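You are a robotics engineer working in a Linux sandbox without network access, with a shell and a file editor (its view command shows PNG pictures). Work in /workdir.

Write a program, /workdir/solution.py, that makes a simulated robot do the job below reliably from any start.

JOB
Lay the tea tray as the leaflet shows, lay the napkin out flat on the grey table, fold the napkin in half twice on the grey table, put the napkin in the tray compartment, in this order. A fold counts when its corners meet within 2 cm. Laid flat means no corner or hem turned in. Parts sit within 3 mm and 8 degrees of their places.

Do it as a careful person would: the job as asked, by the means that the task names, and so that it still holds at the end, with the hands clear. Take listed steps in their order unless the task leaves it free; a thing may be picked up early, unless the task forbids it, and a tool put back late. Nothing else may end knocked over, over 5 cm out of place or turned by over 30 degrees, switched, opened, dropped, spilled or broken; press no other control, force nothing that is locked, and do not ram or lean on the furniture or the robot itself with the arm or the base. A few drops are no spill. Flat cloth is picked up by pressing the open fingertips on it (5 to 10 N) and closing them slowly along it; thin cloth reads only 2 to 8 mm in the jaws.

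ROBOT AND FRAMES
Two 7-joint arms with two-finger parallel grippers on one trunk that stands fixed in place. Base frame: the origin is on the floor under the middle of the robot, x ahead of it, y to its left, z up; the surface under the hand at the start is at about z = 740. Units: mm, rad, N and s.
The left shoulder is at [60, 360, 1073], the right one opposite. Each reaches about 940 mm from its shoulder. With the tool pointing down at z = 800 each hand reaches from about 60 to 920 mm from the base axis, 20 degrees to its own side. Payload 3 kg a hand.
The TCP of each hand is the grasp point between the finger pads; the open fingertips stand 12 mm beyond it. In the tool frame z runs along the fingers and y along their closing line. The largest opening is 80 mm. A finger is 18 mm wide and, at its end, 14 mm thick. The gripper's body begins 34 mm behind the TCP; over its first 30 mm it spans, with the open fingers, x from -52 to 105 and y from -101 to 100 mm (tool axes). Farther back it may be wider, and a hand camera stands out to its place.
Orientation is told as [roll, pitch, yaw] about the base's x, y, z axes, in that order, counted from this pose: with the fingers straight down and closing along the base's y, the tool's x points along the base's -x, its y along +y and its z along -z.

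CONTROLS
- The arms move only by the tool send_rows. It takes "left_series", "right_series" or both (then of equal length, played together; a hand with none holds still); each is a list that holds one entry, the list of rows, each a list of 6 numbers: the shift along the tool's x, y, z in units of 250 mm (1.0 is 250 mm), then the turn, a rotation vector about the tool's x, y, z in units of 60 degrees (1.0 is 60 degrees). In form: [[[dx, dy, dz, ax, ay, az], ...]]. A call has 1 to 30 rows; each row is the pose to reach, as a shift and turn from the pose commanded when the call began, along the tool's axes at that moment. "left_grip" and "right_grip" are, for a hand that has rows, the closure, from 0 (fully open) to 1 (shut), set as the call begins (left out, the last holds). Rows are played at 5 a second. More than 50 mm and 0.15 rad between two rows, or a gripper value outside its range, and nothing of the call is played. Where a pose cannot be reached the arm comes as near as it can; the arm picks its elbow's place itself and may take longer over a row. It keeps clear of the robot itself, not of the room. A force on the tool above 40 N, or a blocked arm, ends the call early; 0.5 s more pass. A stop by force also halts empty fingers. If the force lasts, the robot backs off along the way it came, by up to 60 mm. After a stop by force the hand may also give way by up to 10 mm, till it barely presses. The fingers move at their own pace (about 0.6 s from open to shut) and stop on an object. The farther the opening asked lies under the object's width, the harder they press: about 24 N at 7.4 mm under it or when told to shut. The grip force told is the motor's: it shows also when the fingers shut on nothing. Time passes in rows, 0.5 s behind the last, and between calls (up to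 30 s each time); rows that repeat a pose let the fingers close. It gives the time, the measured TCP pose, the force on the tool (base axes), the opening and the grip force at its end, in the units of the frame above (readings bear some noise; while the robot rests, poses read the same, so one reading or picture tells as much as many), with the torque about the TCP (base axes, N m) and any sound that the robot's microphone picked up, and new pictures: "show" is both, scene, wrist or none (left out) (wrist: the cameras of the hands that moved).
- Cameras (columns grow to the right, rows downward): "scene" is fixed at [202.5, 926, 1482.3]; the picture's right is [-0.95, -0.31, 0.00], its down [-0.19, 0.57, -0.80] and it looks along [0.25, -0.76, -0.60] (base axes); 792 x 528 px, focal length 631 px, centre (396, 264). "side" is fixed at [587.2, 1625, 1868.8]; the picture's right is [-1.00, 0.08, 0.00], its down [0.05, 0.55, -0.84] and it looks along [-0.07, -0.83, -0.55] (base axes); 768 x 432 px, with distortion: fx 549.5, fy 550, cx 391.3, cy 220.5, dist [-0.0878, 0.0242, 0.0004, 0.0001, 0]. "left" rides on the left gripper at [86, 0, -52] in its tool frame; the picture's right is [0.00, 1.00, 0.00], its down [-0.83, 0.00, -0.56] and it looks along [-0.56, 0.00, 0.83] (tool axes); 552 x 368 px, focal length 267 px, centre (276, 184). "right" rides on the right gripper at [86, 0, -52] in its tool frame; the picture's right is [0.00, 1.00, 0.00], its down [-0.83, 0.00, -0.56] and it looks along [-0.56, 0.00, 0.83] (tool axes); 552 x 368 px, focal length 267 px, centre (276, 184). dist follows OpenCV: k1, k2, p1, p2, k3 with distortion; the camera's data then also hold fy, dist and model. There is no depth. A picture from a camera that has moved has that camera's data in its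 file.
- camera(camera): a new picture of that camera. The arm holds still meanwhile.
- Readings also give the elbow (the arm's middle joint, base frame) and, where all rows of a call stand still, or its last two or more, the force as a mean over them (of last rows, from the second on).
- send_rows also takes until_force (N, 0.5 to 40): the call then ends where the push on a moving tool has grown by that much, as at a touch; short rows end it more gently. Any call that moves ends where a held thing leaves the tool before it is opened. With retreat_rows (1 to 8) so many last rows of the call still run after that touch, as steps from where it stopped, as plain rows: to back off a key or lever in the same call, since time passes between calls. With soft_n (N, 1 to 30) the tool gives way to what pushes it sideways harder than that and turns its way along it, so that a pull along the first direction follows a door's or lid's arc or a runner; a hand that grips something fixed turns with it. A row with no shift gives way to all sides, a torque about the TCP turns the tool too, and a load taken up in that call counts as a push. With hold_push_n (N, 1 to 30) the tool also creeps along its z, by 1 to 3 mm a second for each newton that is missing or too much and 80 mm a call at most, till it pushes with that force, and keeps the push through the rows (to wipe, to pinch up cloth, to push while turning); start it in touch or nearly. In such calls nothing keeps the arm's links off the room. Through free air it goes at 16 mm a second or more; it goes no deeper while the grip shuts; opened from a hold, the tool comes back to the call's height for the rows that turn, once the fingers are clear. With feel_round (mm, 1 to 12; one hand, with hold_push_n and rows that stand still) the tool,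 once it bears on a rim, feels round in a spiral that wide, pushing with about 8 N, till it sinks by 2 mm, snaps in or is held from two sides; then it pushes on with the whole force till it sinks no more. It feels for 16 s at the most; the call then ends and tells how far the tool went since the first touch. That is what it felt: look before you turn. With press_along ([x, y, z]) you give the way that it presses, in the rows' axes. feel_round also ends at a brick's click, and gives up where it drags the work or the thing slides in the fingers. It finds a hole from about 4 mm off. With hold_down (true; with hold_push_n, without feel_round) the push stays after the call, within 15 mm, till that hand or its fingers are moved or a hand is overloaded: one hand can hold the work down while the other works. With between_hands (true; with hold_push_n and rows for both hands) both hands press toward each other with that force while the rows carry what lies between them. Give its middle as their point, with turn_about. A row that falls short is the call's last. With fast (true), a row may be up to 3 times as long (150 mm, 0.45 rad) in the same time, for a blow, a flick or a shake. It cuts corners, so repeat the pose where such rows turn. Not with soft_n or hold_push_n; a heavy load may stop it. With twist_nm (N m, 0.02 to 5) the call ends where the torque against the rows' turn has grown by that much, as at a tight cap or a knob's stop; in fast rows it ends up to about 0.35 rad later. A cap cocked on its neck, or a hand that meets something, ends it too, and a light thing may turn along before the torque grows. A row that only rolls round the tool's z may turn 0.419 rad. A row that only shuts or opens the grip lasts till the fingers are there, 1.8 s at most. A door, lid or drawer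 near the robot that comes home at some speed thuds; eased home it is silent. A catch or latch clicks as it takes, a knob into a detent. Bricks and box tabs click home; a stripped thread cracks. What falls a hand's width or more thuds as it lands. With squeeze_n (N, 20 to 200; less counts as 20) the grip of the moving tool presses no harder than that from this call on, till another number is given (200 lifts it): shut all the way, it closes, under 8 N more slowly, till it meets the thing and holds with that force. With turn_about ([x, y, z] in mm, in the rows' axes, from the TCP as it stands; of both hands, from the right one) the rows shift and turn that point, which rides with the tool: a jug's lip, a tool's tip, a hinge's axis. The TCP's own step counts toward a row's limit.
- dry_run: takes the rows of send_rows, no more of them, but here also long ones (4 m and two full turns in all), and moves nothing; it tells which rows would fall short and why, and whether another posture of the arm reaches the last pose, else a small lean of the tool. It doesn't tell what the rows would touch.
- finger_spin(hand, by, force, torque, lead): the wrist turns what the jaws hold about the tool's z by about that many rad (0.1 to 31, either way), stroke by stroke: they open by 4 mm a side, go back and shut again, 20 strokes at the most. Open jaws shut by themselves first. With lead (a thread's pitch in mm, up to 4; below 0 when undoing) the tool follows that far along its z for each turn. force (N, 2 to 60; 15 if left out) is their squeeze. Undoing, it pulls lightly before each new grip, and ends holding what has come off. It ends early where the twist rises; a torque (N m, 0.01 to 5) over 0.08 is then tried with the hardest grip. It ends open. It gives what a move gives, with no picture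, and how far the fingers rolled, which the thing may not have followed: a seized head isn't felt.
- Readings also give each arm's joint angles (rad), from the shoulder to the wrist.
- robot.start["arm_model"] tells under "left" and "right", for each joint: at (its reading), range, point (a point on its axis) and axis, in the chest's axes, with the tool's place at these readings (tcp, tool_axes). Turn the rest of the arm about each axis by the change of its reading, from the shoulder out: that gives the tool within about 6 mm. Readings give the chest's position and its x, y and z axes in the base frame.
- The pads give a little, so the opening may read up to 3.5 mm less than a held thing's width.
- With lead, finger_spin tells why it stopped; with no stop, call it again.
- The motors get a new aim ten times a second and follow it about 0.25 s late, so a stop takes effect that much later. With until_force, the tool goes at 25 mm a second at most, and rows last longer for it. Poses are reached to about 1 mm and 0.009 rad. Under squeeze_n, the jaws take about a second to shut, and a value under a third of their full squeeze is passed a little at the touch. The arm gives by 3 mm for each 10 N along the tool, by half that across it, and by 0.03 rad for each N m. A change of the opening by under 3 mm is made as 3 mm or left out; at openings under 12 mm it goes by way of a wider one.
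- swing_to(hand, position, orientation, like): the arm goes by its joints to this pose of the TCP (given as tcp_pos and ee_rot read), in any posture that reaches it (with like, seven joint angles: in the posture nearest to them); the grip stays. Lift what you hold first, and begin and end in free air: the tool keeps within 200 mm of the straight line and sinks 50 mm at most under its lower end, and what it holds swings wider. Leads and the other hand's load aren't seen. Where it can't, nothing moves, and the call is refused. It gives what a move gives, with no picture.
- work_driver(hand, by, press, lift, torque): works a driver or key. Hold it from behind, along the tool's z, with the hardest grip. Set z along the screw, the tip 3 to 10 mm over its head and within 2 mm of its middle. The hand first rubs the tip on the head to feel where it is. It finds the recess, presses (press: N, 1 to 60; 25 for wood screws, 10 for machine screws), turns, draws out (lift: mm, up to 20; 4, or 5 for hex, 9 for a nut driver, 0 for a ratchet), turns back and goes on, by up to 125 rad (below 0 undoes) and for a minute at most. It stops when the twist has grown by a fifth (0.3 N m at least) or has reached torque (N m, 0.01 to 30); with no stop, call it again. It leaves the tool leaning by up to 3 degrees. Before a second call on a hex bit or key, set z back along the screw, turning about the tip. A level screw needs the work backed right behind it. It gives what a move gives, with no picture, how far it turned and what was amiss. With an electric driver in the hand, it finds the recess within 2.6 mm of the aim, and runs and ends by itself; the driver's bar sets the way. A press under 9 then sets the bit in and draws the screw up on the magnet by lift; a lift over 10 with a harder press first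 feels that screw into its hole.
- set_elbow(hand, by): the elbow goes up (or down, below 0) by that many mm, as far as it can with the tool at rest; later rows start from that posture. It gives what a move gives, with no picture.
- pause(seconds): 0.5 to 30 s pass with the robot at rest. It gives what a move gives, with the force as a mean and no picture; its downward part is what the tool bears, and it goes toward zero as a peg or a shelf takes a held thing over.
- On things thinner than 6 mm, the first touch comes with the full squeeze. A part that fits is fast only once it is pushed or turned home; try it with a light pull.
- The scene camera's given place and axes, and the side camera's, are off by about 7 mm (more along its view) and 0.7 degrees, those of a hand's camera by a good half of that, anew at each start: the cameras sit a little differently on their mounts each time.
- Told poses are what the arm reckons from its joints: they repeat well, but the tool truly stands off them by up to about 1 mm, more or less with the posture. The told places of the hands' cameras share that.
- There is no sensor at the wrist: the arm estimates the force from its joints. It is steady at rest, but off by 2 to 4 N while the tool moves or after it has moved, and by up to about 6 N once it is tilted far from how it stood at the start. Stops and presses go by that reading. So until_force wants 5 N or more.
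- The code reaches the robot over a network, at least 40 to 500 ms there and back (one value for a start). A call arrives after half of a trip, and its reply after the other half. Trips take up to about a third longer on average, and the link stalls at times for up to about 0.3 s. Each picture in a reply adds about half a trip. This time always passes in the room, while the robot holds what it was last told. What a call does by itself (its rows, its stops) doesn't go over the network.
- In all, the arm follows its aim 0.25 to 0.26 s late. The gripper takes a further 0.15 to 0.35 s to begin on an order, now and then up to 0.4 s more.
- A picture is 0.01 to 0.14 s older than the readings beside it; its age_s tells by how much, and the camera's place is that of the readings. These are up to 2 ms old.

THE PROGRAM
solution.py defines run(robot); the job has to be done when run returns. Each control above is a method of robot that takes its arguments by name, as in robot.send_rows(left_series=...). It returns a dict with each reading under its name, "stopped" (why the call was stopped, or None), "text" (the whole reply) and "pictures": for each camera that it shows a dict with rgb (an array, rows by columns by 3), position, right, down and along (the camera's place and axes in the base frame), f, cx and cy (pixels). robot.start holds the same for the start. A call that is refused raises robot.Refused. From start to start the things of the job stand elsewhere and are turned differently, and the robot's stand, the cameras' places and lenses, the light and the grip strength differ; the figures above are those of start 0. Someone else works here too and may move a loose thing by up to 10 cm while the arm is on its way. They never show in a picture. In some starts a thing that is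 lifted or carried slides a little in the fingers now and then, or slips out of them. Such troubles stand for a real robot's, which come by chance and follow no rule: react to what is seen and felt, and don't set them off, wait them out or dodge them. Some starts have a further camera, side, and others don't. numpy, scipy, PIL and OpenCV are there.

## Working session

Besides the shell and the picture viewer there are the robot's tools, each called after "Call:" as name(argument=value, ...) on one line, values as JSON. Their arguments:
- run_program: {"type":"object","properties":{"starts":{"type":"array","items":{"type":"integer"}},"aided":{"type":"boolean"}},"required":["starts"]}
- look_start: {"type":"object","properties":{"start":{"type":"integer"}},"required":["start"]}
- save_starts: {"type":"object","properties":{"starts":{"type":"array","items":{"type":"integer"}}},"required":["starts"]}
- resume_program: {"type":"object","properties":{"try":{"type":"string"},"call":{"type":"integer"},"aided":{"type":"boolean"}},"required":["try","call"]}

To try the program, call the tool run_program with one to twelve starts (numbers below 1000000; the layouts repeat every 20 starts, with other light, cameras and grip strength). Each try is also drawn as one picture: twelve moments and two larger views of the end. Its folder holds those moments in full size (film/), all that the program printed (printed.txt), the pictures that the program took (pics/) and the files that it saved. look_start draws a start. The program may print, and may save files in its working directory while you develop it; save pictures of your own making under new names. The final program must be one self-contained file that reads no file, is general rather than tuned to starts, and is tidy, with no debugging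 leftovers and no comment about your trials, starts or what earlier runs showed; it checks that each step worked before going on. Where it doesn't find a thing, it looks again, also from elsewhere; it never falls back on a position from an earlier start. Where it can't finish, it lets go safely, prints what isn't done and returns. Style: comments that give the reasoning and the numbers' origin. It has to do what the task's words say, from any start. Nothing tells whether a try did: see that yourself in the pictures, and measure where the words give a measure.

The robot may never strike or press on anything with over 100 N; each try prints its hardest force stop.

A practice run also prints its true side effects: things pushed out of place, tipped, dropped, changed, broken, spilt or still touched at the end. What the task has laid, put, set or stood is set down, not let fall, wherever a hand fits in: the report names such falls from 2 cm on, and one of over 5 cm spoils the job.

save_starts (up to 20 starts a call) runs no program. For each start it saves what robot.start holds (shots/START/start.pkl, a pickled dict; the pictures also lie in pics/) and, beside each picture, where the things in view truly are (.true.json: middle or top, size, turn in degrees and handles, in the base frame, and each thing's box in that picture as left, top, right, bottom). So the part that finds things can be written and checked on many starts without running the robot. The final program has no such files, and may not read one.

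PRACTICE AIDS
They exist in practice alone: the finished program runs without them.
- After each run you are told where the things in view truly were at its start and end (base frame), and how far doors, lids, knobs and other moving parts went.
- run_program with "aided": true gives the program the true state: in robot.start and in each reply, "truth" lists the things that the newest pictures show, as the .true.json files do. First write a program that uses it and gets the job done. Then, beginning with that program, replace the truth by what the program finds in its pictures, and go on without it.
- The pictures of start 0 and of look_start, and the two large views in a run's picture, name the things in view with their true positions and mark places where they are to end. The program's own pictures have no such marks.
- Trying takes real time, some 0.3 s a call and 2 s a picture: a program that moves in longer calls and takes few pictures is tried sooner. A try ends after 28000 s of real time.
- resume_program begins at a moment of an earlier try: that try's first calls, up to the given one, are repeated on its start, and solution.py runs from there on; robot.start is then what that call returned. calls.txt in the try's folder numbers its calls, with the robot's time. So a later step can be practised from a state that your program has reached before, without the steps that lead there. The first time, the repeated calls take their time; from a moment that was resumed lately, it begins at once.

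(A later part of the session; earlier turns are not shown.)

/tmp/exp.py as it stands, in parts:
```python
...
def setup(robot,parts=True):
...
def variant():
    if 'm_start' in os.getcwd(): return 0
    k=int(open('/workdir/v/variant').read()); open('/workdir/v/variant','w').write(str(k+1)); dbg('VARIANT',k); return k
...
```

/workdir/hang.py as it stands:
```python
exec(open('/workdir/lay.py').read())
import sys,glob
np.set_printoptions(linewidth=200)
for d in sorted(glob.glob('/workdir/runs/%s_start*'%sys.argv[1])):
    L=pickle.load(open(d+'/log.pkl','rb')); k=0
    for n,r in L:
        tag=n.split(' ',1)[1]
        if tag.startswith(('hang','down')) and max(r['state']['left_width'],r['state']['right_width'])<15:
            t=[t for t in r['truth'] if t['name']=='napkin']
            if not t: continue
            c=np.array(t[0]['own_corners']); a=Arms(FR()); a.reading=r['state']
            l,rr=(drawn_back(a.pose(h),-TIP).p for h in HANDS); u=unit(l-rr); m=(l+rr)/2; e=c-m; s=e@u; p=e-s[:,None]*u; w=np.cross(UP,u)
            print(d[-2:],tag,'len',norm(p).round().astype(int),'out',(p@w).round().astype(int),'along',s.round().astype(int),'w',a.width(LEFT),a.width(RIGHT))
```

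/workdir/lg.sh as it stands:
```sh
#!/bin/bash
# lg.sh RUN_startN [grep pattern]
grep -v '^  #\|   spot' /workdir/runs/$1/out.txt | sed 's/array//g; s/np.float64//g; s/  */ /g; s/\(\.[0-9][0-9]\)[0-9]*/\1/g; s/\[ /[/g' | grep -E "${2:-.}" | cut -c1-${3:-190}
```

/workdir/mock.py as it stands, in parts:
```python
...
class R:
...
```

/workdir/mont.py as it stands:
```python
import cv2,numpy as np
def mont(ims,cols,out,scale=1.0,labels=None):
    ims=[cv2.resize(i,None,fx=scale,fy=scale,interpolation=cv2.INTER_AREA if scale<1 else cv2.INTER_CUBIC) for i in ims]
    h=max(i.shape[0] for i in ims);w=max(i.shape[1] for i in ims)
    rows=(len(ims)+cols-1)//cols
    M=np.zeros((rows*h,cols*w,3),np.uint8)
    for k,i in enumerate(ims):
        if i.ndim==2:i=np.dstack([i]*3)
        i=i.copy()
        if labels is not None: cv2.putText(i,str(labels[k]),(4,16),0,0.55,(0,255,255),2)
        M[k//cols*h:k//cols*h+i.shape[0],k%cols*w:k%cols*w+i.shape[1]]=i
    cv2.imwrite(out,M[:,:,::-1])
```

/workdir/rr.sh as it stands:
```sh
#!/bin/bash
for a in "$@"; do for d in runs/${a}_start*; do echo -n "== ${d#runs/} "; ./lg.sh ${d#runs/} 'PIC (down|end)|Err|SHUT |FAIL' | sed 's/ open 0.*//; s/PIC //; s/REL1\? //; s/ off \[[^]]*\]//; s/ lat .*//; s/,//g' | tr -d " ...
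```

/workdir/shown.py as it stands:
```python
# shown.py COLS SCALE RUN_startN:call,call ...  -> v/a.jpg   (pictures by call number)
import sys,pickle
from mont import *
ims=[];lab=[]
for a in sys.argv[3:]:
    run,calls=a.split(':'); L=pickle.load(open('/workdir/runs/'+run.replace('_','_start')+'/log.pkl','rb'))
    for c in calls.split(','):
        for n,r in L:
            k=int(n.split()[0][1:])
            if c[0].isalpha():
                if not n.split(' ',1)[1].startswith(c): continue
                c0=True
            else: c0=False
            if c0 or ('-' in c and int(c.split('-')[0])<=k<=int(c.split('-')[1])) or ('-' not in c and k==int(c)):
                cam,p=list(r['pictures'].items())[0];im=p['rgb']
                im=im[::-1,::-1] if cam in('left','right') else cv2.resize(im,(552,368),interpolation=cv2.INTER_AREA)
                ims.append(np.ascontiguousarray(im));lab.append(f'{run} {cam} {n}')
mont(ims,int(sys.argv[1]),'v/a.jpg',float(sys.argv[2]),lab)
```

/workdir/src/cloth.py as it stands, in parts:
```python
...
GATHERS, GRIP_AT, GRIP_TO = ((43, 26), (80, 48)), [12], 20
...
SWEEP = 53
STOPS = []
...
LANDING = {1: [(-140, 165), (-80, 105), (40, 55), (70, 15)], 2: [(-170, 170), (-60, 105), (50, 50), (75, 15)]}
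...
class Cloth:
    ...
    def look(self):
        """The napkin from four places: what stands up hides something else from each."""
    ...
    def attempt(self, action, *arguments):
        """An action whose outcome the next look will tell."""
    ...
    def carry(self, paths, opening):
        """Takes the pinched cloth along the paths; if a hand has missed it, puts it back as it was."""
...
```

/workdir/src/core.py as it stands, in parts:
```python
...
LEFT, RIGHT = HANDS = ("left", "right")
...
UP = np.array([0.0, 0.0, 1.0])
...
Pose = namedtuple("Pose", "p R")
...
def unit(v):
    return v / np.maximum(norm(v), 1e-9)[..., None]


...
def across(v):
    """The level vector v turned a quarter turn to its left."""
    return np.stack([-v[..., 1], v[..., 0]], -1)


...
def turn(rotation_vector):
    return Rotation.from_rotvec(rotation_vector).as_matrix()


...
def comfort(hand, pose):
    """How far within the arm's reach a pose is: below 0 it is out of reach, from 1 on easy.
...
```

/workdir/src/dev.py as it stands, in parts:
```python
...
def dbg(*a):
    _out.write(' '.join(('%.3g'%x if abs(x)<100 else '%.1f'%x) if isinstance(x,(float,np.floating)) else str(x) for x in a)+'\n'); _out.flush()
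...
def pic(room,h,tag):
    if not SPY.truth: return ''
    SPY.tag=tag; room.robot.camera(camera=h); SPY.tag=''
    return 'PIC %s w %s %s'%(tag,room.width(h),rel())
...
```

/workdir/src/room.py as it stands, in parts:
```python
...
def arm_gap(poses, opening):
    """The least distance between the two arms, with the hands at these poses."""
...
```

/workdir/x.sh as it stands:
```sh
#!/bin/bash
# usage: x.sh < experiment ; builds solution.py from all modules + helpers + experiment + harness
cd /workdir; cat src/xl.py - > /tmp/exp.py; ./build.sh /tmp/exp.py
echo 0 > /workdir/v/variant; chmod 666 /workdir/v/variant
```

```bash
cd /workdir; ./rr.sh 118 119; python3 shown.py 5 0.7 118_24:hang 119_13:hang
```

```text
== 118_start24 SHUT [r l] w [34.3 35.7] draw [-15 12 12 -16]|SHUT [r l] w [2.7 2.0] draw [-15 14 15 -17]|down w 1.7 back [0 9 9 -18] side [-3 -4 4 2] max 27 top 775|end w 29.9 back [-1 8 10 -18] side [-3 -4 4 2] max 28 top 776|
24 hang len [153 154 150 148] out [  2  -7 -11   7] along [-80 -77 -86 -85] w 2.0 2.7
24 hang len [155 156 151 150] out [ 6 -4 -9 13] along [-79 -77 -85 -83] w 1.7 2.4
24 hang len [126 127 126 126] out [ -9 -18 -20   6] along [-79 -78 -86 -84] w 1.7 2.4
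24 hang len [130 129 128 136] out [34 24 24 51] along [-79 -79 -87 -83] w 1.7 2.4
24 hang len [67 72 70 61] out [-34 -42 -44 -17] along [-78 -77 -85 -83] w 1.7 2.4
== 119_start13 SHUT [r l] w [35.6 35.8] draw [-16 12 13 -18]|SHUT [r l] w [2.5 2.2] draw [-19 15 17 -29]|down w 2.2 back [1 6 26 -33] side [1 -6 3 2] max 59 top 786|end w 30.2 back [1 7 25 -33] side [1 -7 4 2] max 58 top 778|
13 hang len [156 156 146 144] out [  7 -17 -23   9] along [-79 -67 -80 -78] w 2.2 2.5
13 hang len [156 157 147 143] out [ 19  -6 -12  17] along [-78 -67 -78 -77] w 2.2 2.5
13 hang len [128 129 130 129] out [-15 -23 -28  23] along [-76 -70 -83 -77] w 2.2 2.5
13 hang len [131 129 128 140] out [30 23 19 60] along [-78 -71 -84 -78] w 2.2 2.5
13 hang len [67 70 71 56] out [-36 -42 -48  -3] along [-76 -70 -84 -79] w 2.2 2.5
```

View /workdir/v/a.jpg

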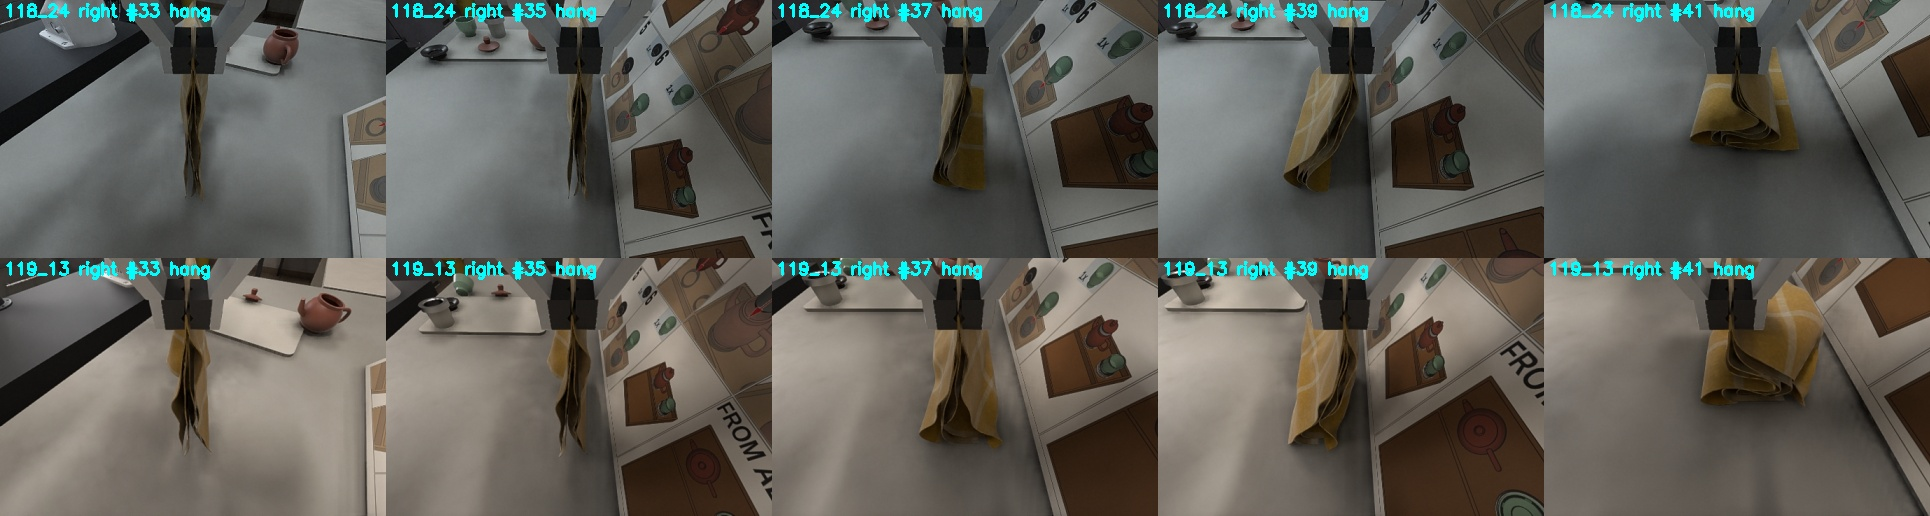

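```bash
cd /workdir
cat > /tmp/e8.py <<'EOF'
def run(robot):
    global GATHERS,GRIP_AT,GRIP_TO,SWEEP,STOPS
    room,c=setup(robot,True); GATHERS,GRIP_AT,BANK=[(((43,29),(54,36)),[8],0.45),(((43,29),(54,36)),[8],-0.3)][variant()//2]
    LANDING[2]=[(-200,185),(-125,135),(-50,85),(20,50),(45,15)]; STOPS=[5,6,7]
    sheet=c.look(); oc=SPY.last[:,:2].mean(0); ml=sheet.mirror_line; carry=c.carry
    def banked(paths,opening):
        for k,s in zip(range(3,9),(.33,.66,1,1,1,.4)):
            l,r=paths[LEFT][k],paths[RIGHT][k]; m=(l.p+r.p)/2; R=turn(unit(np.cross(UP,l.p-r.p))*BANK*s)
            for h in HANDS: paths[h][k]=Pose(m+R@(paths[h][k].p-m),R@paths[h][k].R)
            dbg('BANK',paths[LEFT][k].p,paths[RIGHT][k].p,[comfort(h,paths[h][k]) for h in HANDS],arm_gap({h:paths[h][k] for h in HANDS},5))
        carry(paths,opening)
    c.carry=banked
    def mirror(side,spare):
        l=ml(side,spare); n=across(l[1]-l[0]); return l+n*((oc-l[0])@n)
    sheet.mirror_line=mirror
    c.attempt(c.fold,sheet,2); dbg(pic(room,LEFT,'end'),pic(room,RIGHT,'end')[:0])
EOF
./x.sh < /tmp/e8.py; python3 mock.py 080_24 2>&1 | tail -5 | cut -c1-200; grep -E 'FOLD|BANK' /tmp/m_start24/out.txt
```

```text
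2040 solution.py
calls 28 time 4 ok
FOLD 2 lean [np.float64(0.28), np.float64(0.13)] twist -0.445 0 0 len 140 lead -154.7
BANK [554.  185.4 929. ] [595.2  49.4 951.3] [1, 1] 60.2
BANK [631.4 183.9 918.6] [651.2  48.  961.7] [1, 1] 50.2
BANK [708.2 179.1 908.4] [707.8  49.9 971.9] [1, np.float64(-0.12004937285057053)] 47
BANK [633.2 179.3 858.4] [632.8  50.2 921.9] [1, np.float64(0.9828427241489105)] 52.5
BANK [558.2 179.5 808.4] [557.8  50.4 871.9] [1, 1] 59
BANK [488.2 185.9 791.8] [487.8  44.5 818.5] [1, 1] 60.2
```

Call:
resume_program(try="063_start24", call=138, aided=true)

```text
start 24: the program ran to its end; ended at 348 s after 48 calls; force stops 0; side effects: none; picture: runs/120_start24/film.png
truly, at the start (base frame, mm): tea tray middle [487.0, -267.0, 752.0], turned -155.0 degrees; clay teapot middle [574.0, 445.0, 779.0], turned -70.0 degrees; tea infuser middle [434.0, 510.0, 773.0], turned -89.0 degrees; teapot lid middle [435.0, 426.0, 763.0], turned -89.0 degrees; cup saucer middle [319.0, 388.0, 756.0], turned 29.0 degrees; tea cup middle [351.0, 514.0, 769.0], turned -89.0 degrees; napkin middle [508.0, 66.0, 761.0], its own corners [[414.0, 42.0, 741.0], [453.0, 141.0, 741.0], [524.0, 125.0, 743.0], [541.0, -47.0, 741.0]], 28% lying open; grey table top [585.0, 58.0, 740.0], turned 90.0 degrees; tray compartment top [464.0, -217.0, 748.0], turned -155.0 degrees; leaflet middle [809.0, 93.0, 873.0], turned -90.0 degrees
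truly, at the end (base frame, mm): tea tray middle [487.0, -267.0, 752.0], turned -155.0 degrees; clay teapot middle [574.0, 445.0, 779.0], turned -70.0 degrees; tea infuser middle [434.0, 510.0, 773.0], turned -89.0 degrees; teapot lid middle [435.0, 426.0, 763.0], turned -89.0 degrees; cup saucer middle [319.0, 388.0, 756.0], turned 29.0 degrees; tea cup middle [351.0, 514.0, 769.0], turned -89.0 degrees; napkin middle [527.0, 132.0, 750.0], its own corners [[596.0, 141.0, 741.0], [647.0, 142.0, 741.0], [582.0, 26.0, 742.0], [547.0, 4.0, 741.0]], 33% lying open; grey table top [585.0, 58.0, 740.0], turned 90.0 degrees; tray compartment top [464.0, -217.0, 748.0], turned -155.0 degrees; white parts board middle [449.0, 469.0, 744.0], turned -89.0 degrees; leaflet middle [809.0, 93.0, 873.0], turned -90.0 degrees
```

Call:
resume_program(try="064_start13", call=149, aided=true)

```text
start 13: the program ran to its end; ended at 359 s after 49 calls; force stops 0; side effects: none; picture: runs/121_start13/film.png
truly, at the start (base frame, mm): tea tray middle [512.0, -479.0, 752.0], turned 5.0 degrees; clay teapot middle [593.0, 273.0, 776.0], turned 35.0 degrees; tea infuser middle [342.0, 188.0, 773.0], turned 162.0 degrees; teapot lid middle [436.0, 341.0, 761.0], turned -153.0 degrees; cup saucer middle [319.0, 268.0, 756.0], turned -97.0 degrees; tea cup middle [321.0, 371.0, 763.0], turned -172.0 degrees; napkin middle [526.0, -53.0, 757.0], its own corners [[439.0, -66.0, 741.0], [486.0, 32.0, 741.0], [578.0, 22.0, 747.0], [536.0, -169.0, 741.0]], 26% lying open; grey table top [585.0, -92.0, 740.0], turned 90.0 degrees; tray compartment top [516.0, -534.0, 748.0], turned 5.0 degrees; leaflet middle [770.0, -33.0, 873.0], turned -93.0 degrees; white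 parts board middle [435.0, 242.0, 744.0], turned -95.0 degrees
truly, at the end (base frame, mm): tea tray middle [512.0, -479.0, 752.0], turned 5.0 degrees; clay teapot middle [593.0, 277.0, 776.0], turned 32.0 degrees; tea infuser middle [342.0, 190.0, 773.0], turned 164.0 degrees; teapot lid middle [433.0, 346.0, 761.0], turned -154.0 degrees; cup saucer middle [317.0, 269.0, 756.0], turned -96.0 degrees; tea cup middle [321.0, 371.0, 763.0], turned -172.0 degrees; napkin middle [461.0, -54.0, 743.0], its own corners [[533.0, -143.0, 741.0], [537.0, -134.0, 745.0], [524.0, -140.0, 751.0], [514.0, -146.0, 741.0]], 27% lying open; grey table top [585.0, -92.0, 740.0], turned 90.0 degrees; tray compartment top [516.0, -534.0, 748.0], turned 5.0 degrees; white parts board middle [434.0, 246.0, 744.0], turned -94.0 degrees; leaflet middle [770.0, -33.0, 873.0], turned -93.0 degrees
```

```bash
cd /workdir; ./rr.sh 120 121; python3 shown.py 5 0.7 120_24:hang,end 121_13:hang
```

```text
== 120_start24 SHUT [r l] w [34.7 35.7] draw [-15 12 13 -16]|SHUT [r l] w [2.0 2.0] draw [-23 13 16 -28]|down w 2.0 back [-2 51 -3 -47] side [-61 -62 50 74] max 167 top 776|end w 30.3 back [3 54 -11 -46] side [-63 -64 52 74] max 170 top 773|
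24 hang len [188 190 147 147] out [ -4 -27  -5   8] along [ 11 -10 -78 -73] w 2.0 2.0
24 hang len [168 180 149 148] out [ 31  20 -23  -3] along [ 88  64 -50 -60] w 2.0 2.0
24 hang len [128 143 150 148] out [-26 -38  -2   6] along [ 61  37 -49 -64] w 2.0 2.0
24 hang len [115 135 144 139] out [-77 -91 -56 -29] along [ 47  22 -59 -73] w 2.0 2.0
== 121_start13 SHUT [r l] w [34.7 35.3] draw [-17 14 15 -17]|SHUT [r l] w [2.5 2.3] draw [-17 15 17 -20]|down w 2.3 back [0 10 9 -19] side [3 -5 -5 7] max 32 top 772|end w 30.2 back [6 10 -3 -13] side [2 -7 -1 6] max 26 top 756|
13 hang len [154 155 147 145] out [  2 -16 -23  13] along [-76 -65 -77 -77] w 2.3 2.5
13 hang len [155 155 148 146] out [  4 -18 -27   4] along [-73 -57 -65 -74] w 2.3 2.5
13 hang len [156 154 148 146] out [ -7 -22 -25  -5] along [-71 -61 -66 -73] w 2.3 2.5
13 hang len [145 143 137 138] out [-44 -52 -51 -24] along [-82 -81 -84 -80] w 2.3 2.5
```

```bash
cd /workdir && wc -l src/*.py && cat build.sh x.sh && cat src/job.py
```

```text
   459 src/cloth.py
   114 src/cloth_eye.py
   213 src/core.py
    83 src/dev.py
    21 src/job.py
   281 src/parts.py
   280 src/room.py
   327 src/see.py
   240 src/things.py
    23 src/x0.py
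    84 src/x1.py
    27 src/xl.py
  2152 total
#!/bin/bash
# build.sh [jobfile] : dev build with harness
cd /workdir; F=""; for m in core see things room parts cloth_eye cloth; do [ -f src/$m.py ] && F="$F src/$m.py"; done
cat $F ${1:-src/job.py} src/dev.py > solution.py && python3 -m py_compile solution.py && wc -l solution.py
#!/bin/bash
# usage: x.sh < experiment ; builds solution.py from all modules + helpers + experiment + harness
cd /workdir; cat src/xl.py - > /tmp/exp.py; ./build.sh /tmp/exp.py
echo 0 > /workdir/v/variant; chmod 666 /workdir/v/variant


def run(robot):
    room = Room(robot)
    tea_set, cloth = TeaSet(room), Cloth(room)
    try:
        room.survey()
        room.overview()
        cloth.clear_tray()
        tea_set.lay()
        dbg("STAGE laid", SPY.n)
        cloth.make_room()
        cloth.put_away(cloth.fold_twice())
        cloth.return_board()
        room.overview()
        for part in (LID, CUP):
            tea_set.check(part)
        cloth.go({}, 80)
    except Failed as failure:
        dbg("GIVEUP", failure)
        print("Not done:", failure)
```

```bash
cd /workdir && sed -n 1,420p src/cloth.py
```

```text
# ---------------------------------------------------------------- handling the napkin

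# What a hand is to do on the table: touch `spot` with one of `yaws`, then go through `offsets`, turned by `twists`.
Task = namedtuple("Task", "spot yaws offsets twists")
PINCH_OPENING = 43.0
GATHERS, GRIP_AT, GRIP_TO = ((43, 26), (80, 48)), [12], 20
path0 = lambda paths: fingertips(paths[LEFT][0])
SWEEP = 53
STOPS = []
ANY_YAW = np.radians(np.arange(0, 360, 30))
SKEW = 8.0  # the most that the diagonals may differ: folded, the corners miss each other by half of that
# Hanging cloth is laid down through these points (ahead, height). They keep the hand 135 mm, half the
# napkin less what is in the fingers, from where the hem lands, so that the cloth is always drawn and never pushed.
LANDING = {1: [(-140, 165), (-80, 105), (40, 55), (70, 15)], 2: [(-170, 170), (-60, 105), (50, 50), (75, 15)]}
# Held by a corner it lands the same way, but the last steps go backward, so that the corner's tip trails outward too.
STOWING = [(-150, 150), (-85, 105), (-15, 55), (28, 42), (12, 22), (0, 8)]
PUSH, FIRM = 8.0, 15.0  # the task gives 5 to 10 N; to draw a fold evenly, each of the two fingertips needs that much
PRESS_FROM = 345.0  # nearer to its shoulder than this an arm is so stiff that a pressing hand bounces


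def touching(spot, yaw, lean):
    """The tool's pose at which the fingertips just touch cloth on the table at `spot`."""
    R = attitude(yaw, lean)
    return drawn_back(Pose(at(spot, TABLE + 1.6 + 9 * abs(R[2, 0])), R), TIP)


def fingertips(pose):
    return drawn_back(pose, -TIP).p[:2]


def stroke(spot, shift, yaws=ANY_YAW, twist=0.0, height=0.0):
    return Task(spot, yaws, at(np.linspace(0 * shift, shift, 4), height), np.linspace(0, twist, 4))


def facing(way):
    """The two yaws at which the fingers close across `way`."""
    return bearing(way) + vec(0, np.pi)


class Cloth:
    def __init__(self, room):
        self.room = room
        self.place = self.board_home = None
        self.leads = {}  # for each fold, the way it faces

    def choose_place(self, with_board=True):
        """Chooses a clear square for the napkin, not too near either shoulder nor too far, and gives the room round it."""
        room, middles = self.room, self.room.chart.points[::2, ::2].reshape(-1, 2)
        hems = middles[:, None] + np.vstack([np.linspace(*ends, 22) for _, _, ends in sides(vec(1, 1) * NAPKIN / 2)])[:, :2]
        things = [(room.tray, TRAY_HALF), (room.leaflet, LEAFLET_HALF)] + with_board * [(room.board, BOARD_HALF)]
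        margin = np.min([outside(*thing, hems) for thing in things] + [-outside(room.table, TABLE_HALF, hems)], (0, 2))
        reach = norm(hems[:, :, None] - vec(*SHOULDER.values())[:, :2])
        best = np.argmax(np.minimum(margin, 25) + 0.1 * np.minimum(margin, 50) - 0.02 * reach.max((1, 2))
                         + 0.2 * np.minimum(reach.min((1, 2)), PRESS_FROM) - np.maximum(reach.max((1, 2)), 1000))
        self.place = middles[best]
        dbg("PLACE", self.place, margin[best])
        return margin[best]

    def look(self):
        """The napkin from four places: what stands up hides something else from each."""
        room, views = self.room, []
        for x in (self.place[0] - 180, min(self.place[0] + 50, 560)):
            ahead = self.place[0] + 40 - x  # aimed beyond the middle, which puts the fingers beyond the far hem
            poses = {hand: eye_pose(at(self.place + vec(40, 175 * SIDE[hand]), TABLE), np.hypot(ahead, 370), tilt=np.arctan2(ahead, 370))
                     for hand in HANDS}
            room.move({hand: [pose, pose] for hand, pose in poses.items()}) if views else self.go(poses, 80)
            views += [room.look(hand) for hand in HANDS]
        sheet = Sheet(views, self.place)
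        dbg(seen(sheet))
        return sheet

    def go(self, goals, opening):
        """Both hands through free air, in the order that keeps the arms farthest apart; one may have to step aside first."""
        room = self.room
        goals = {hand: goals.get(hand, LOOKOUT[hand]) for hand in HANDS}

        def crowding(legs):
            poses, total = {hand: room.pose(hand) for hand in HANDS}, 0
            for hand, goal in legs:
                for poses[hand] in between(hand, poses[hand], goal, (0.2, 0.4, 0.6, 0.8)):
                    total += 10 + max(100 - arm_gap(poses, 80), 0) ** 2
                poses[hand] = goal
            return total

        plans = [[*aside, (hand, goals[hand]), (other, goals[other])]
                 for hand, other in OTHER.items() for aside in ([], [(other, LOOKOUT[other])])]
        for hand, goal in min(plans, key=crowding):
            room.go(hand, goal, opening=opening)

    def postures(self, hand, task, opening, lean):
        """The ways in which a hand can do a task, each with its merit: upright and at ease is best."""
        obstacles = self.room.obstacles("napkin")
        if any(norm(task.spot + offset[:2] - SHOULDER[hand][:2]) < PRESS_FROM for offset in task.offsets if offset[2] == 0):
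            return
        pitches = vec(0, 0.13, -0.13, 0.28, -0.28, 0.5)  # farther back, the camera meets the table
        for yaw, pitch in itertools.product(task.yaws, pitches[abs(pitches) <= lean]):
            path = [shifted(touching(task.spot, angle, pitch * heading(angle)), offset)
                    for offset, angle in zip(task.offsets, yaw + task.twists)]
            ease = min(comfort(hand, pose) for pose in path + [shifted(path[k], 137 * UP) for k in (0, -1)])
            if ease > 0 and (room := min(clearance(pose, opening, obstacles) for pose in path)) > 6:
                yield min(ease, 0.7) + min(room, 20) / 20 - 4 * pitch ** 2 - 0.05 * yaw_and_lean(hand, path[1])[2], path

    def stance(self, tasks, opening, lean=0.5):
        """For one or two tasks, the hands that do them and their paths; None if the arms cannot."""
        plans = []
        for hands in itertools.permutations(HANDS, len(tasks)):
            options = [list(self.postures(hand, task, opening, lean)) for hand, task in zip(hands, tasks)]
            if len(tasks) == 1:
                plans += [(merit, {hands[0]: path}) for merit, path in sorted(options[0], key=first)[-8:]
                          if all(arm_gap({**LOOKOUT, hands[0]: pose}, opening) > 28 for pose in path)]
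            elif all(options):
                # Camera and wrist turn away from the other hand, by more and more till the arms are clear.
                aways = [at(unit(way * unit(tasks[0].spot - tasks[1].spot) + vec(0, 0.7 * SIDE[hand])), 0) for hand, way in zip(hands, (1, -1))]
                for urges in itertools.product((0.2, 1.2, 2.6, 12), repeat=2):
                    chosen = [max(own, key=lambda option: option[0] + away @ option[1][1].R @ vec(0.2, 0, -urge))
                              for own, away, urge in zip(options, aways, urges)]
                    paths = {hand: path for hand, (_, path) in zip(hands, chosen)}
                    gap = min(arm_gap(dict(zip(hands, poses)), opening) for poses in zip(*paths.values()))
                    crossed = max(right.p[1] - left.p[1] for left, right in zip(paths[LEFT], paths[RIGHT]))
                    if gap > 28 and crossed < 170:  # farther crossed, the forearms meet
                        plans.append((sum(map(first, chosen)) + min(gap, 60) / 100, paths))
        return best_of(plans) if plans else None

    def approach(self, paths, opening):
        """To 4 mm above the start of the paths; the fingers get a second to set themselves."""
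        self.go({hand: shifted(path[0], 85 * UP) for hand, path in paths.items()}, None)
        if not self.room.move({hand: [shifted(path[0], z * UP) for z in (85, 85, 85, 25, 4)] for hand, path in paths.items()}, opening=opening):
            raise Failed("the hands do not get down to the napkin")

    def press(self, paths, push):
        room = self.room
        room.move({hand: shifted(path[0], -2 * UP) for hand, path in paths.items()}, step=2)
        if max(room.force(hand)[2] for hand in paths) > 25:  # 2 mm into the table make 6 N
            raise Failed("something is in the way of the hand")
        for _ in range(3):
            room.rest(paths, 3, hold_push_n=push)
            if all(room.force(hand)[2] > push - 2.5 for hand in paths):
                break

    def pinch(self, paths, opening, push=PUSH):
        self.approach(paths, opening)
        self.press(paths, push)
        self.room.rest(paths, 2, opening=0, hold_push_n=push)

    def pinch_double(self, paths):
        """Takes up two plies, one within the other. Shut at one go, the fingers would crumple the lower ply or lose it."""
        room = self.room
        self.approach(paths, PINCH_OPENING)
        for wide, narrow in GATHERS:  # the first stroke creases both plies, the second raises the crease
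            room.rest(paths, 3, opening=wide)
            self.press(paths, FIRM)
            room.rest(paths, 2, opening=narrow, hold_push_n=FIRM)
            room.move({hand: [shifted(room.pose(hand), z * UP) for z in (2, 4, 6, 9, 14)] for hand in paths})
        for height in GRIP_AT:
            if room.width(LEFT) < 12:
                room.rest(paths, 3, opening=GRIP_TO)
            room.move({hand: [shifted(path[0], height * UP)] * 2 for hand, path in paths.items()})
            dbg(shut(room, paths, path0(paths), SPY.lead))
            room.rest(paths, 4, opening=0)

    def rise(self):
        """Slowly off the cloth, so that the arm does not spring aside as it is relieved."""
        room = self.room
        if low := {hand: room.pose(hand) for hand in HANDS if room.pose(hand).p[2] < TABLE + 80}:
            room.move({hand: [shifted(pose, z * UP) for z in (1, 2, 3, 4, 6, 15, 45, 90)] for hand, pose in low.items()})

    def attempt(self, action, *arguments):
        """An action whose outcome the next look will tell."""
        try:
            action(*arguments)
        except Failed as failure:
            dbg("FAILED", failure)
            pass
        self.rise()

    # ------------------------------------------------------------ making room

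    def clear_tray(self):
        """Draws the heap aside if part of it lies on the tray, in the way of the tea set."""
        tray = self.room.tray
        self.choose_place(with_board=False)
        for _ in range(4):
            sheet = self.look()
            gaps = outside(tray, TRAY_HALF, sheet.outline)
            dbg("CLEAR", gaps.min())
            spots = sheet.chart.points[(sheet.depth > 12) & (outside(tray, TRAY_HALF, sheet.chart.points) > 40)]
            if gaps.min() > 0 or not len(spots):
                return
            spot = spots[norm(spots - sheet.outline[gaps.argmin()]).argmin()]
            if paths := self.stance([stroke(spot, (45 - gaps.min()) * unit(self.place - tray.p[:2]))], 0):
                self.attempt(self.drag, paths, 0)

    def make_room(self):
        """Pushes the emptied board aside if the napkin, with a finger's width round it, has no room otherwise."""
        if self.choose_place() < 20:
            self.choose_place(with_board=False)
            board = self.board_home = self.room.board
            way = board.R[:, 1] * np.sign(board.R[:2, 1] @ (board.p[:2] - self.place))
            square = self.place + grid(vec(1, 1) * NAPKIN / 2, 10)[:, :2]
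            self.push_board(board.p + way * next(
                (by for by in range(10, 140, 5) if outside(shifted(board, by * way), BOARD_HALF, square).min() > 30), 140))

    def push_board(self, goal):
        """By the middle of a long side, with the fingers far apart so that it does not turn."""
        room, board = self.room, self.room.board
        way = board.R[:2, 1] * np.sign(board.R[:, 1] @ (goal - board.p))
        start, end = (point[:2] - (BOARD_HALF[1] + 9 + gap) * way for point, gap in ((board.p, 10), (goal, 0)))
        if paths := self.stance([stroke(start, end - start, facing(way), height=1)], 80):
            [(hand, path)] = paths.items()
            self.approach(paths, 80)
            room.move({hand: [path[0], path[-1]]}, step=5, until_force=15)
            expected = shifted(board, at(way * ((fingertips(room.pose(hand)) - start) @ way - 10), 0))
            room.shift([hand], at(-5 * way, 0))
            self.rise()
            room.board = fit(room.look_round(hand, expected.p, 270), expected, board_edges, LEVEL, (9, 6, 3))
            dbg("BOARD", goal, expected.p, off("board", room.board))

    def return_board(self):
        for _ in range(3):
            if not self.board_home or norm(self.room.board.p - self.board_home.p) < 15:
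                return
            self.push_board(self.board_home.p)
        if norm(self.room.board.p - self.board_home.p) > 45:  # the task allows 50
            raise Failed("the board is not back in its place")

    # ------------------------------------------------------------ laying it flat

    def slide(self, goals, step):
        """Slides the cloth under the fingertips, which grip it far better than the table does."""
        room = self.room
        room.move({hand: Pose(at(goal.p, room.pose(hand).p[2]), goal.R) for hand, goal in goals.items()}, step, hold_push_n=6)

    def drag(self, paths, opening):
        self.approach(paths, opening)
        self.press(paths, 6)
        self.slide({hand: path[-1] for hand, path in paths.items()}, 12)

    def scrape(self, paths, opening):
        """Over the table's edge, where a flap drops from under the cloth, and back, which opens it."""
        [path] = paths.values()
        self.drag(paths, opening)
        self.room.rest(paths, 4, hold_push_n=6)
        self.slide({hand: shifted(path[-1], vec(40, 0, 0)) for hand in paths}, 6)
        # Pushed any farther the cloth would crumple, so it is towed the rest of the way by its far part.
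        way = (path[0].p - path[-1].p)[:2] - vec(40, 0)
        if tow := self.stance([stroke(fingertips(path[-1]) + vec(40 + 190, 0), way, facing(way))], opening):
            self.rise()
            self.drag(tow, opening)

    def skim(self, paths, opening):
        """Strokes outward just above the cloth, which catches only what stands up from it."""
        self.approach(paths, opening)
        self.room.move({hand: [path[0], path[0], path[-1]] for hand, path in paths.items()}, step=6)

    def tweak(self, paths, opening):
        """Pinches up a ridge across a fold, which makes a small flap spring out, and spreads the ridge again."""
        self.pinch(paths, opening)
        self.room.move({hand: [shifted(path[0], z * UP) for z in (25, 25, 4, 1, -1)] for hand, path in paths.items()}, step=10)
        self.room.rest(paths, 3, opening=opening)

    def pulls(self, sheet):
        """Ways to pull one or two corners toward their places: see spread()."""
        tips, inward, sure = map(np.array, zip(*sheet.handles))
        wanted = self.place + DIAGONALS * NAPKIN / 2 - tips
        # A corner is pulled outward, to within 50 degrees: dragged more sideways, it goes under the rest.
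        outward = bearing(tips - sheet.middle)
        ways = heading(outward + np.clip(wrap(bearing(wanted) - outward), -0.9, 0.9))
        buried = sure * np.maximum(165 - norm(tips - sheet.middle), 0)  # close to the heap, it would be covered next
        steps = ways * np.clip(np.sum(wanted * ways, 1), buried, 100)[:, None]
        for which in [*itertools.combinations(range(4), 1), *itertools.combinations(range(4), 2)]:
            which = list(which)
            for share in (1, 0.5):
                shifts, gain = np.zeros((4, 2)), 0
                shifts[which] = share * steps[which]
                if len(which) == 2:
                    (a, b), (new_a, new_b) = tips[which], (tips + shifts)[which]
                    now, then, along = norm(b - a), norm(new_b - new_a), unit(new_b - new_a)
                    # Less cloth lies between corners that are only folds, and a taut diagonal draws up a ridge.
                    doubt = np.sum(1 - sure[which])
                    full = NAPKIN * 2 ** 0.5 - 10 - 35 * doubt if which[1] - which[0] == 2 else NAPKIN + 6 - 20 * doubt
                    span = min(max(then, now + 30), now + 150, max(full, now))
                    slack = abs(span - then) / 2
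                    slide = np.clip((wanted - shifts)[which].mean(0) @ along, -slack, slack)
                    shifts[which] += along * (slide + vec(-0.5, 0.5) * (span - then))[:, None]
                    gain = span - now
                gain += 0.3 * np.sum(norm(wanted) - norm(wanted - shifts)) + 5 * share * buried[which].sum()
                new = tips + shifts
                twists = wrap(bearing(unit(np.roll(new, 1, 0) - new) + unit(np.roll(new, -1, 0) - new)) - bearing(inward))
                twists = np.clip(twists, -norm(shifts) / 70, norm(shifts) / 70)
                yield gain, self.drag, tuple(which), [stroke(sheet.foothold(tips[k]), shifts[k], twist=twists[k]) for k in which], 0

    def remedies(self, sheet, flaws):
        """Ways to mend the worst flaw of each corner and side: see spread().

        Pictures hardly tell a pleat from a flap on top or one beneath, so the remedies for all three take turns.
        """
        table = self.room.table
        if abs(sheet.skew) > SKEW:
            ends = sheet.tips[int(sheet.skew > 0)::2]
            for inset in (20, 60, 100):
                yield min(abs(sheet.skew), 20) - inset / 100, self.drag, "square", [
                    stroke(sheet.foothold(end - inset * way), way * min(abs(sheet.skew) / 4 + 3, 14))
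                    for end, way in zip(ends, unit(ends - ends[::-1]))], 0
        for part in range(8):
            own = [flaw for flaw in flaws if round(bearing(flaw.spot - sheet.middle) / (np.pi / 4)) % 8 == part]
            if not own:
                continue
            most = max(flaw.width for flaw in own)
            # Where a pleat is deepest it may cover the hem, and the finger would pin it; then its shallower end has to do.
            for share, depth in ((1, 12), (0.65, 3), (0.35, 3)) if most > 5 else ():
                _, width, spot, outward = min(own, key=lambda flaw: abs(flaw.width - share * most))
                ends = spot, spot - (NAPKIN - width) * outward
                yield 10 * share + most / 2, self.drag, ("pleat", abs(outward).argmax(), share), [
                    stroke(sheet.foothold(end, depth), way * outward * np.clip(width / 2 + 5, 5, 25)) for end, way in zip(ends, (1, -1))], 0
            hem, _, spot, outward = max(own, key=first)
            if hem <= 7:
                continue
            yield 15 + hem / 2, self.skim, part, [stroke(sheet.foothold(spot - 40 * outward), 70 * outward, facing(outward), height=3)], 0
            way = unit(spot - sheet.middle)
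            yield 8 + hem / 2, self.tweak, part, [stroke(sheet.foothold(spot, 28), 0 * way, facing(way))], PINCH_OPENING
            if way[0] < -0.55:
                grip = vec(spot[0] + 65, 0.3 * spot[1] + 0.7 * sheet.middle[1])
                to_edge = local(table, at(grip, TABLE))[0] + TABLE_HALF[0]
                yield 25 + hem / 2, self.scrape, part, [stroke(grip, vec(15 - to_edge, 0), facing(vec(1, 0)))], 80

    def spread(self):
        """Does the most promising thing, looks again, and so on till the napkin lies flat in its place.

        A choice is: its gain (about the mm of cloth it may win), its action, what it is aimed at, its tasks and the opening.
        """
        tried, best = Counter(), 0
        for _ in range(30):
            sheet = self.look()
            flaws = list(sheet.flaws())
            dbg("FLAWS", [(int(f.hem), int(f.width), *f.spot.astype(int).tolist()) for f in sorted(flaws, key=lambda f: -max(f[:2]))[:12:4]], len(flaws))
            astray = norm(self.place + DIAGONALS * NAPKIN / 2 - sheet.tips).max()
            dbg("STATE skew", sheet.skew, "astray", astray)
            if not flaws and sheet.spread > 0.98 and astray < 30 and abs(sheet.skew) < SKEW + 3 * tried[self.drag, "square"]:
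                return sheet
            choices = list(self.pulls(sheet)) + (list(self.remedies(sheet, flaws)) if sheet.spread > 0.8 else [])
            # What has been tried yields to the other choices for a while, and for longer if it has not helped.
            tried = Counter({key: count * (0.6 if key[0] == self.drag and sheet.spread > best + 0.01 else 0.9) for key, count in tried.items()})
            best = max(best - 0.005, sheet.spread)
            for gain, action, aim, tasks, opening in sorted(choices, key=lambda choice: -choice[0] * 0.35 ** tried[choice[1:3]]):
                if paths := self.stance(tasks, opening):
                    break
                dbg("  nostance", action.__name__, aim, gain)
            else:
                break
            dbg("DO", action.__name__, aim, gain, list(paths), [(t.spot.round().tolist(), t.offsets[-1, :2].round().tolist()) for t in tasks])
            tried[action, aim] += 1.4
            self.attempt(action, paths, opening)
        raise Failed("the napkin does not lie flat")

    # ------------------------------------------------------------ folding

    def carry(self, paths, opening):
        """Takes the pinched cloth along the paths; if a hand has missed it, puts it back as it was."""
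        room = self.room
        room.move({hand: path[1] for hand, path in paths.items()}, step=15)
        if min(room.width(hand) for hand in paths) < 0.8:
            self.smooth({hand: path[0] for hand, path in paths.items()}, opening)
            raise Failed("the fingers have missed the napkin")
        room.move({hand: path[2] for hand, path in paths.items()}, step=20)
        dbg(pic(room, list(paths)[0], 'hang'))
        k = 3
        for j in STOPS:
            room.move({hand: path[k:j + 1] for hand, path in paths.items()}, step=20); k = j + 1
            dbg(pic(room, RIGHT, 'hang'))
        if not room.move({hand: path[k:] for hand, path in paths.items()}, step=20):
            room.move({hand: path[-1] for hand, path in paths.items()}, step=20, until_force=10)

    def smooth(self, poses, opening):
        """Undoes a pinch: the fingers press the cloth down and spread it as they open."""
        self.room.move({hand: [shifted(pose, z * UP) for z in (8, 6, 4, 2, 0)] for hand, pose in poses.items()}, step=15)
        self.room.rest(poses, 4, hold_push_n=FIRM)
        self.room.rest(poses, 6, opening=opening, hold_push_n=FIRM)

    def fold(self, sheet, number):
        """Lifts the cloth by the ends of the fold, so that its halves hang together, and lays it down trailing.

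        The hands work close together only side by side, so after the first fold the cloth is turned as it hangs.
        The second needs the widest opening, or the lower ply stays behind.
        """
        edges = np.roll(sheet.tips, -1, 0) - sheet.tips
        outward = np.argmax(edges[:, 0] * norm(edges))  # the long side that runs away from the robot
        side, opening, twists, insets = (2, PINCH_OPENING, (-1.1, -0.9), (0, 35, 70)) if number == 1 else (outward, PINCH_OPENING, [bearing(self.room.leaflet.R[:, 0]) - bearing(edges[outward])], [0])
        # Beside the tea set or under its shoulder a hand has to move in from the hem to stand upright.
        for lean, twist, a, b in itertools.product((0.13, 0.28, 0.5), twists, insets, insets):
            line = sheet.mirror_line(side, 0)
            lead, line = across(line[1] - line[0]), line[sheet.chart.read(sheet.depth, line) > 11]
            middle, turns = line.mean(0), twist * np.clip(np.arange(-2, 3 + len(LANDING[number])) / 3, 0, 1)
            landing = [at(self.place - vec(20, 0) - middle + ahead * heading(bearing(lead) + twist), height) for ahead, height in LANDING[number]]
            offsets = vec(0 * UP, 20 * UP, *np.linspace(landing[0] * UP, landing[0], 4), *landing[1:])
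            tasks = [Task(spot, facing(across(lead)), offsets + [(turn(angle * UP) - np.eye(3)) @ at(spot - middle, 0) for angle in turns], turns)
                     for spot in line[[a, -1 - b]]]
            if paths := self.stance(tasks, opening, lean):
                break
        else:
            raise Failed("the hands cannot get at the fold")
        dbg("FOLD", number, "lean", [round(norm(yaw_and_lean(h, p[0])[1]), 2) for h, p in paths.items()], "twist", twist, a, b, "len", len(line), "lead", np.degrees(bearing(lead)))
        dbg(setattr(SPY, 'lead', lead))
        self.pinch(paths, opening, FIRM) if number == 1 else self.pinch_double(paths)
        dbg(shut(self.room, paths, line[0], lead))
        self.carry(paths, opening)
        self.leads[number] = heading(bearing(lead) + twist)
        dbg(setattr(SPY, 'lead', self.leads[number]))
        dbg(pic(self.room, LEFT, 'down'))
        self.room.rest(paths, 2, opening=30)
        dbg(pic(self.room, LEFT, 'open'))
        # The rear fingers lay the standing crease over and press it flat, which evens the halves.
        sweep = [at(share * (36 if number == 1 else SWEEP) * self.leads[number], height - LANDING[number][-1][1]) for share, height in ((0.6, 11), (0.85, 4), (1, -1), (1, -1))]
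        self.room.move({hand: [shifted(path[-1], step) for step in sweep] for hand, path in paths.items()}, step=5)
        dbg(pic(self.room, LEFT, 'iron'))

    def stow(self, sheet):
        """Carries the folded napkin by its open corner, where one finger keeps the four plies from shifting."""
        room = self.room
```

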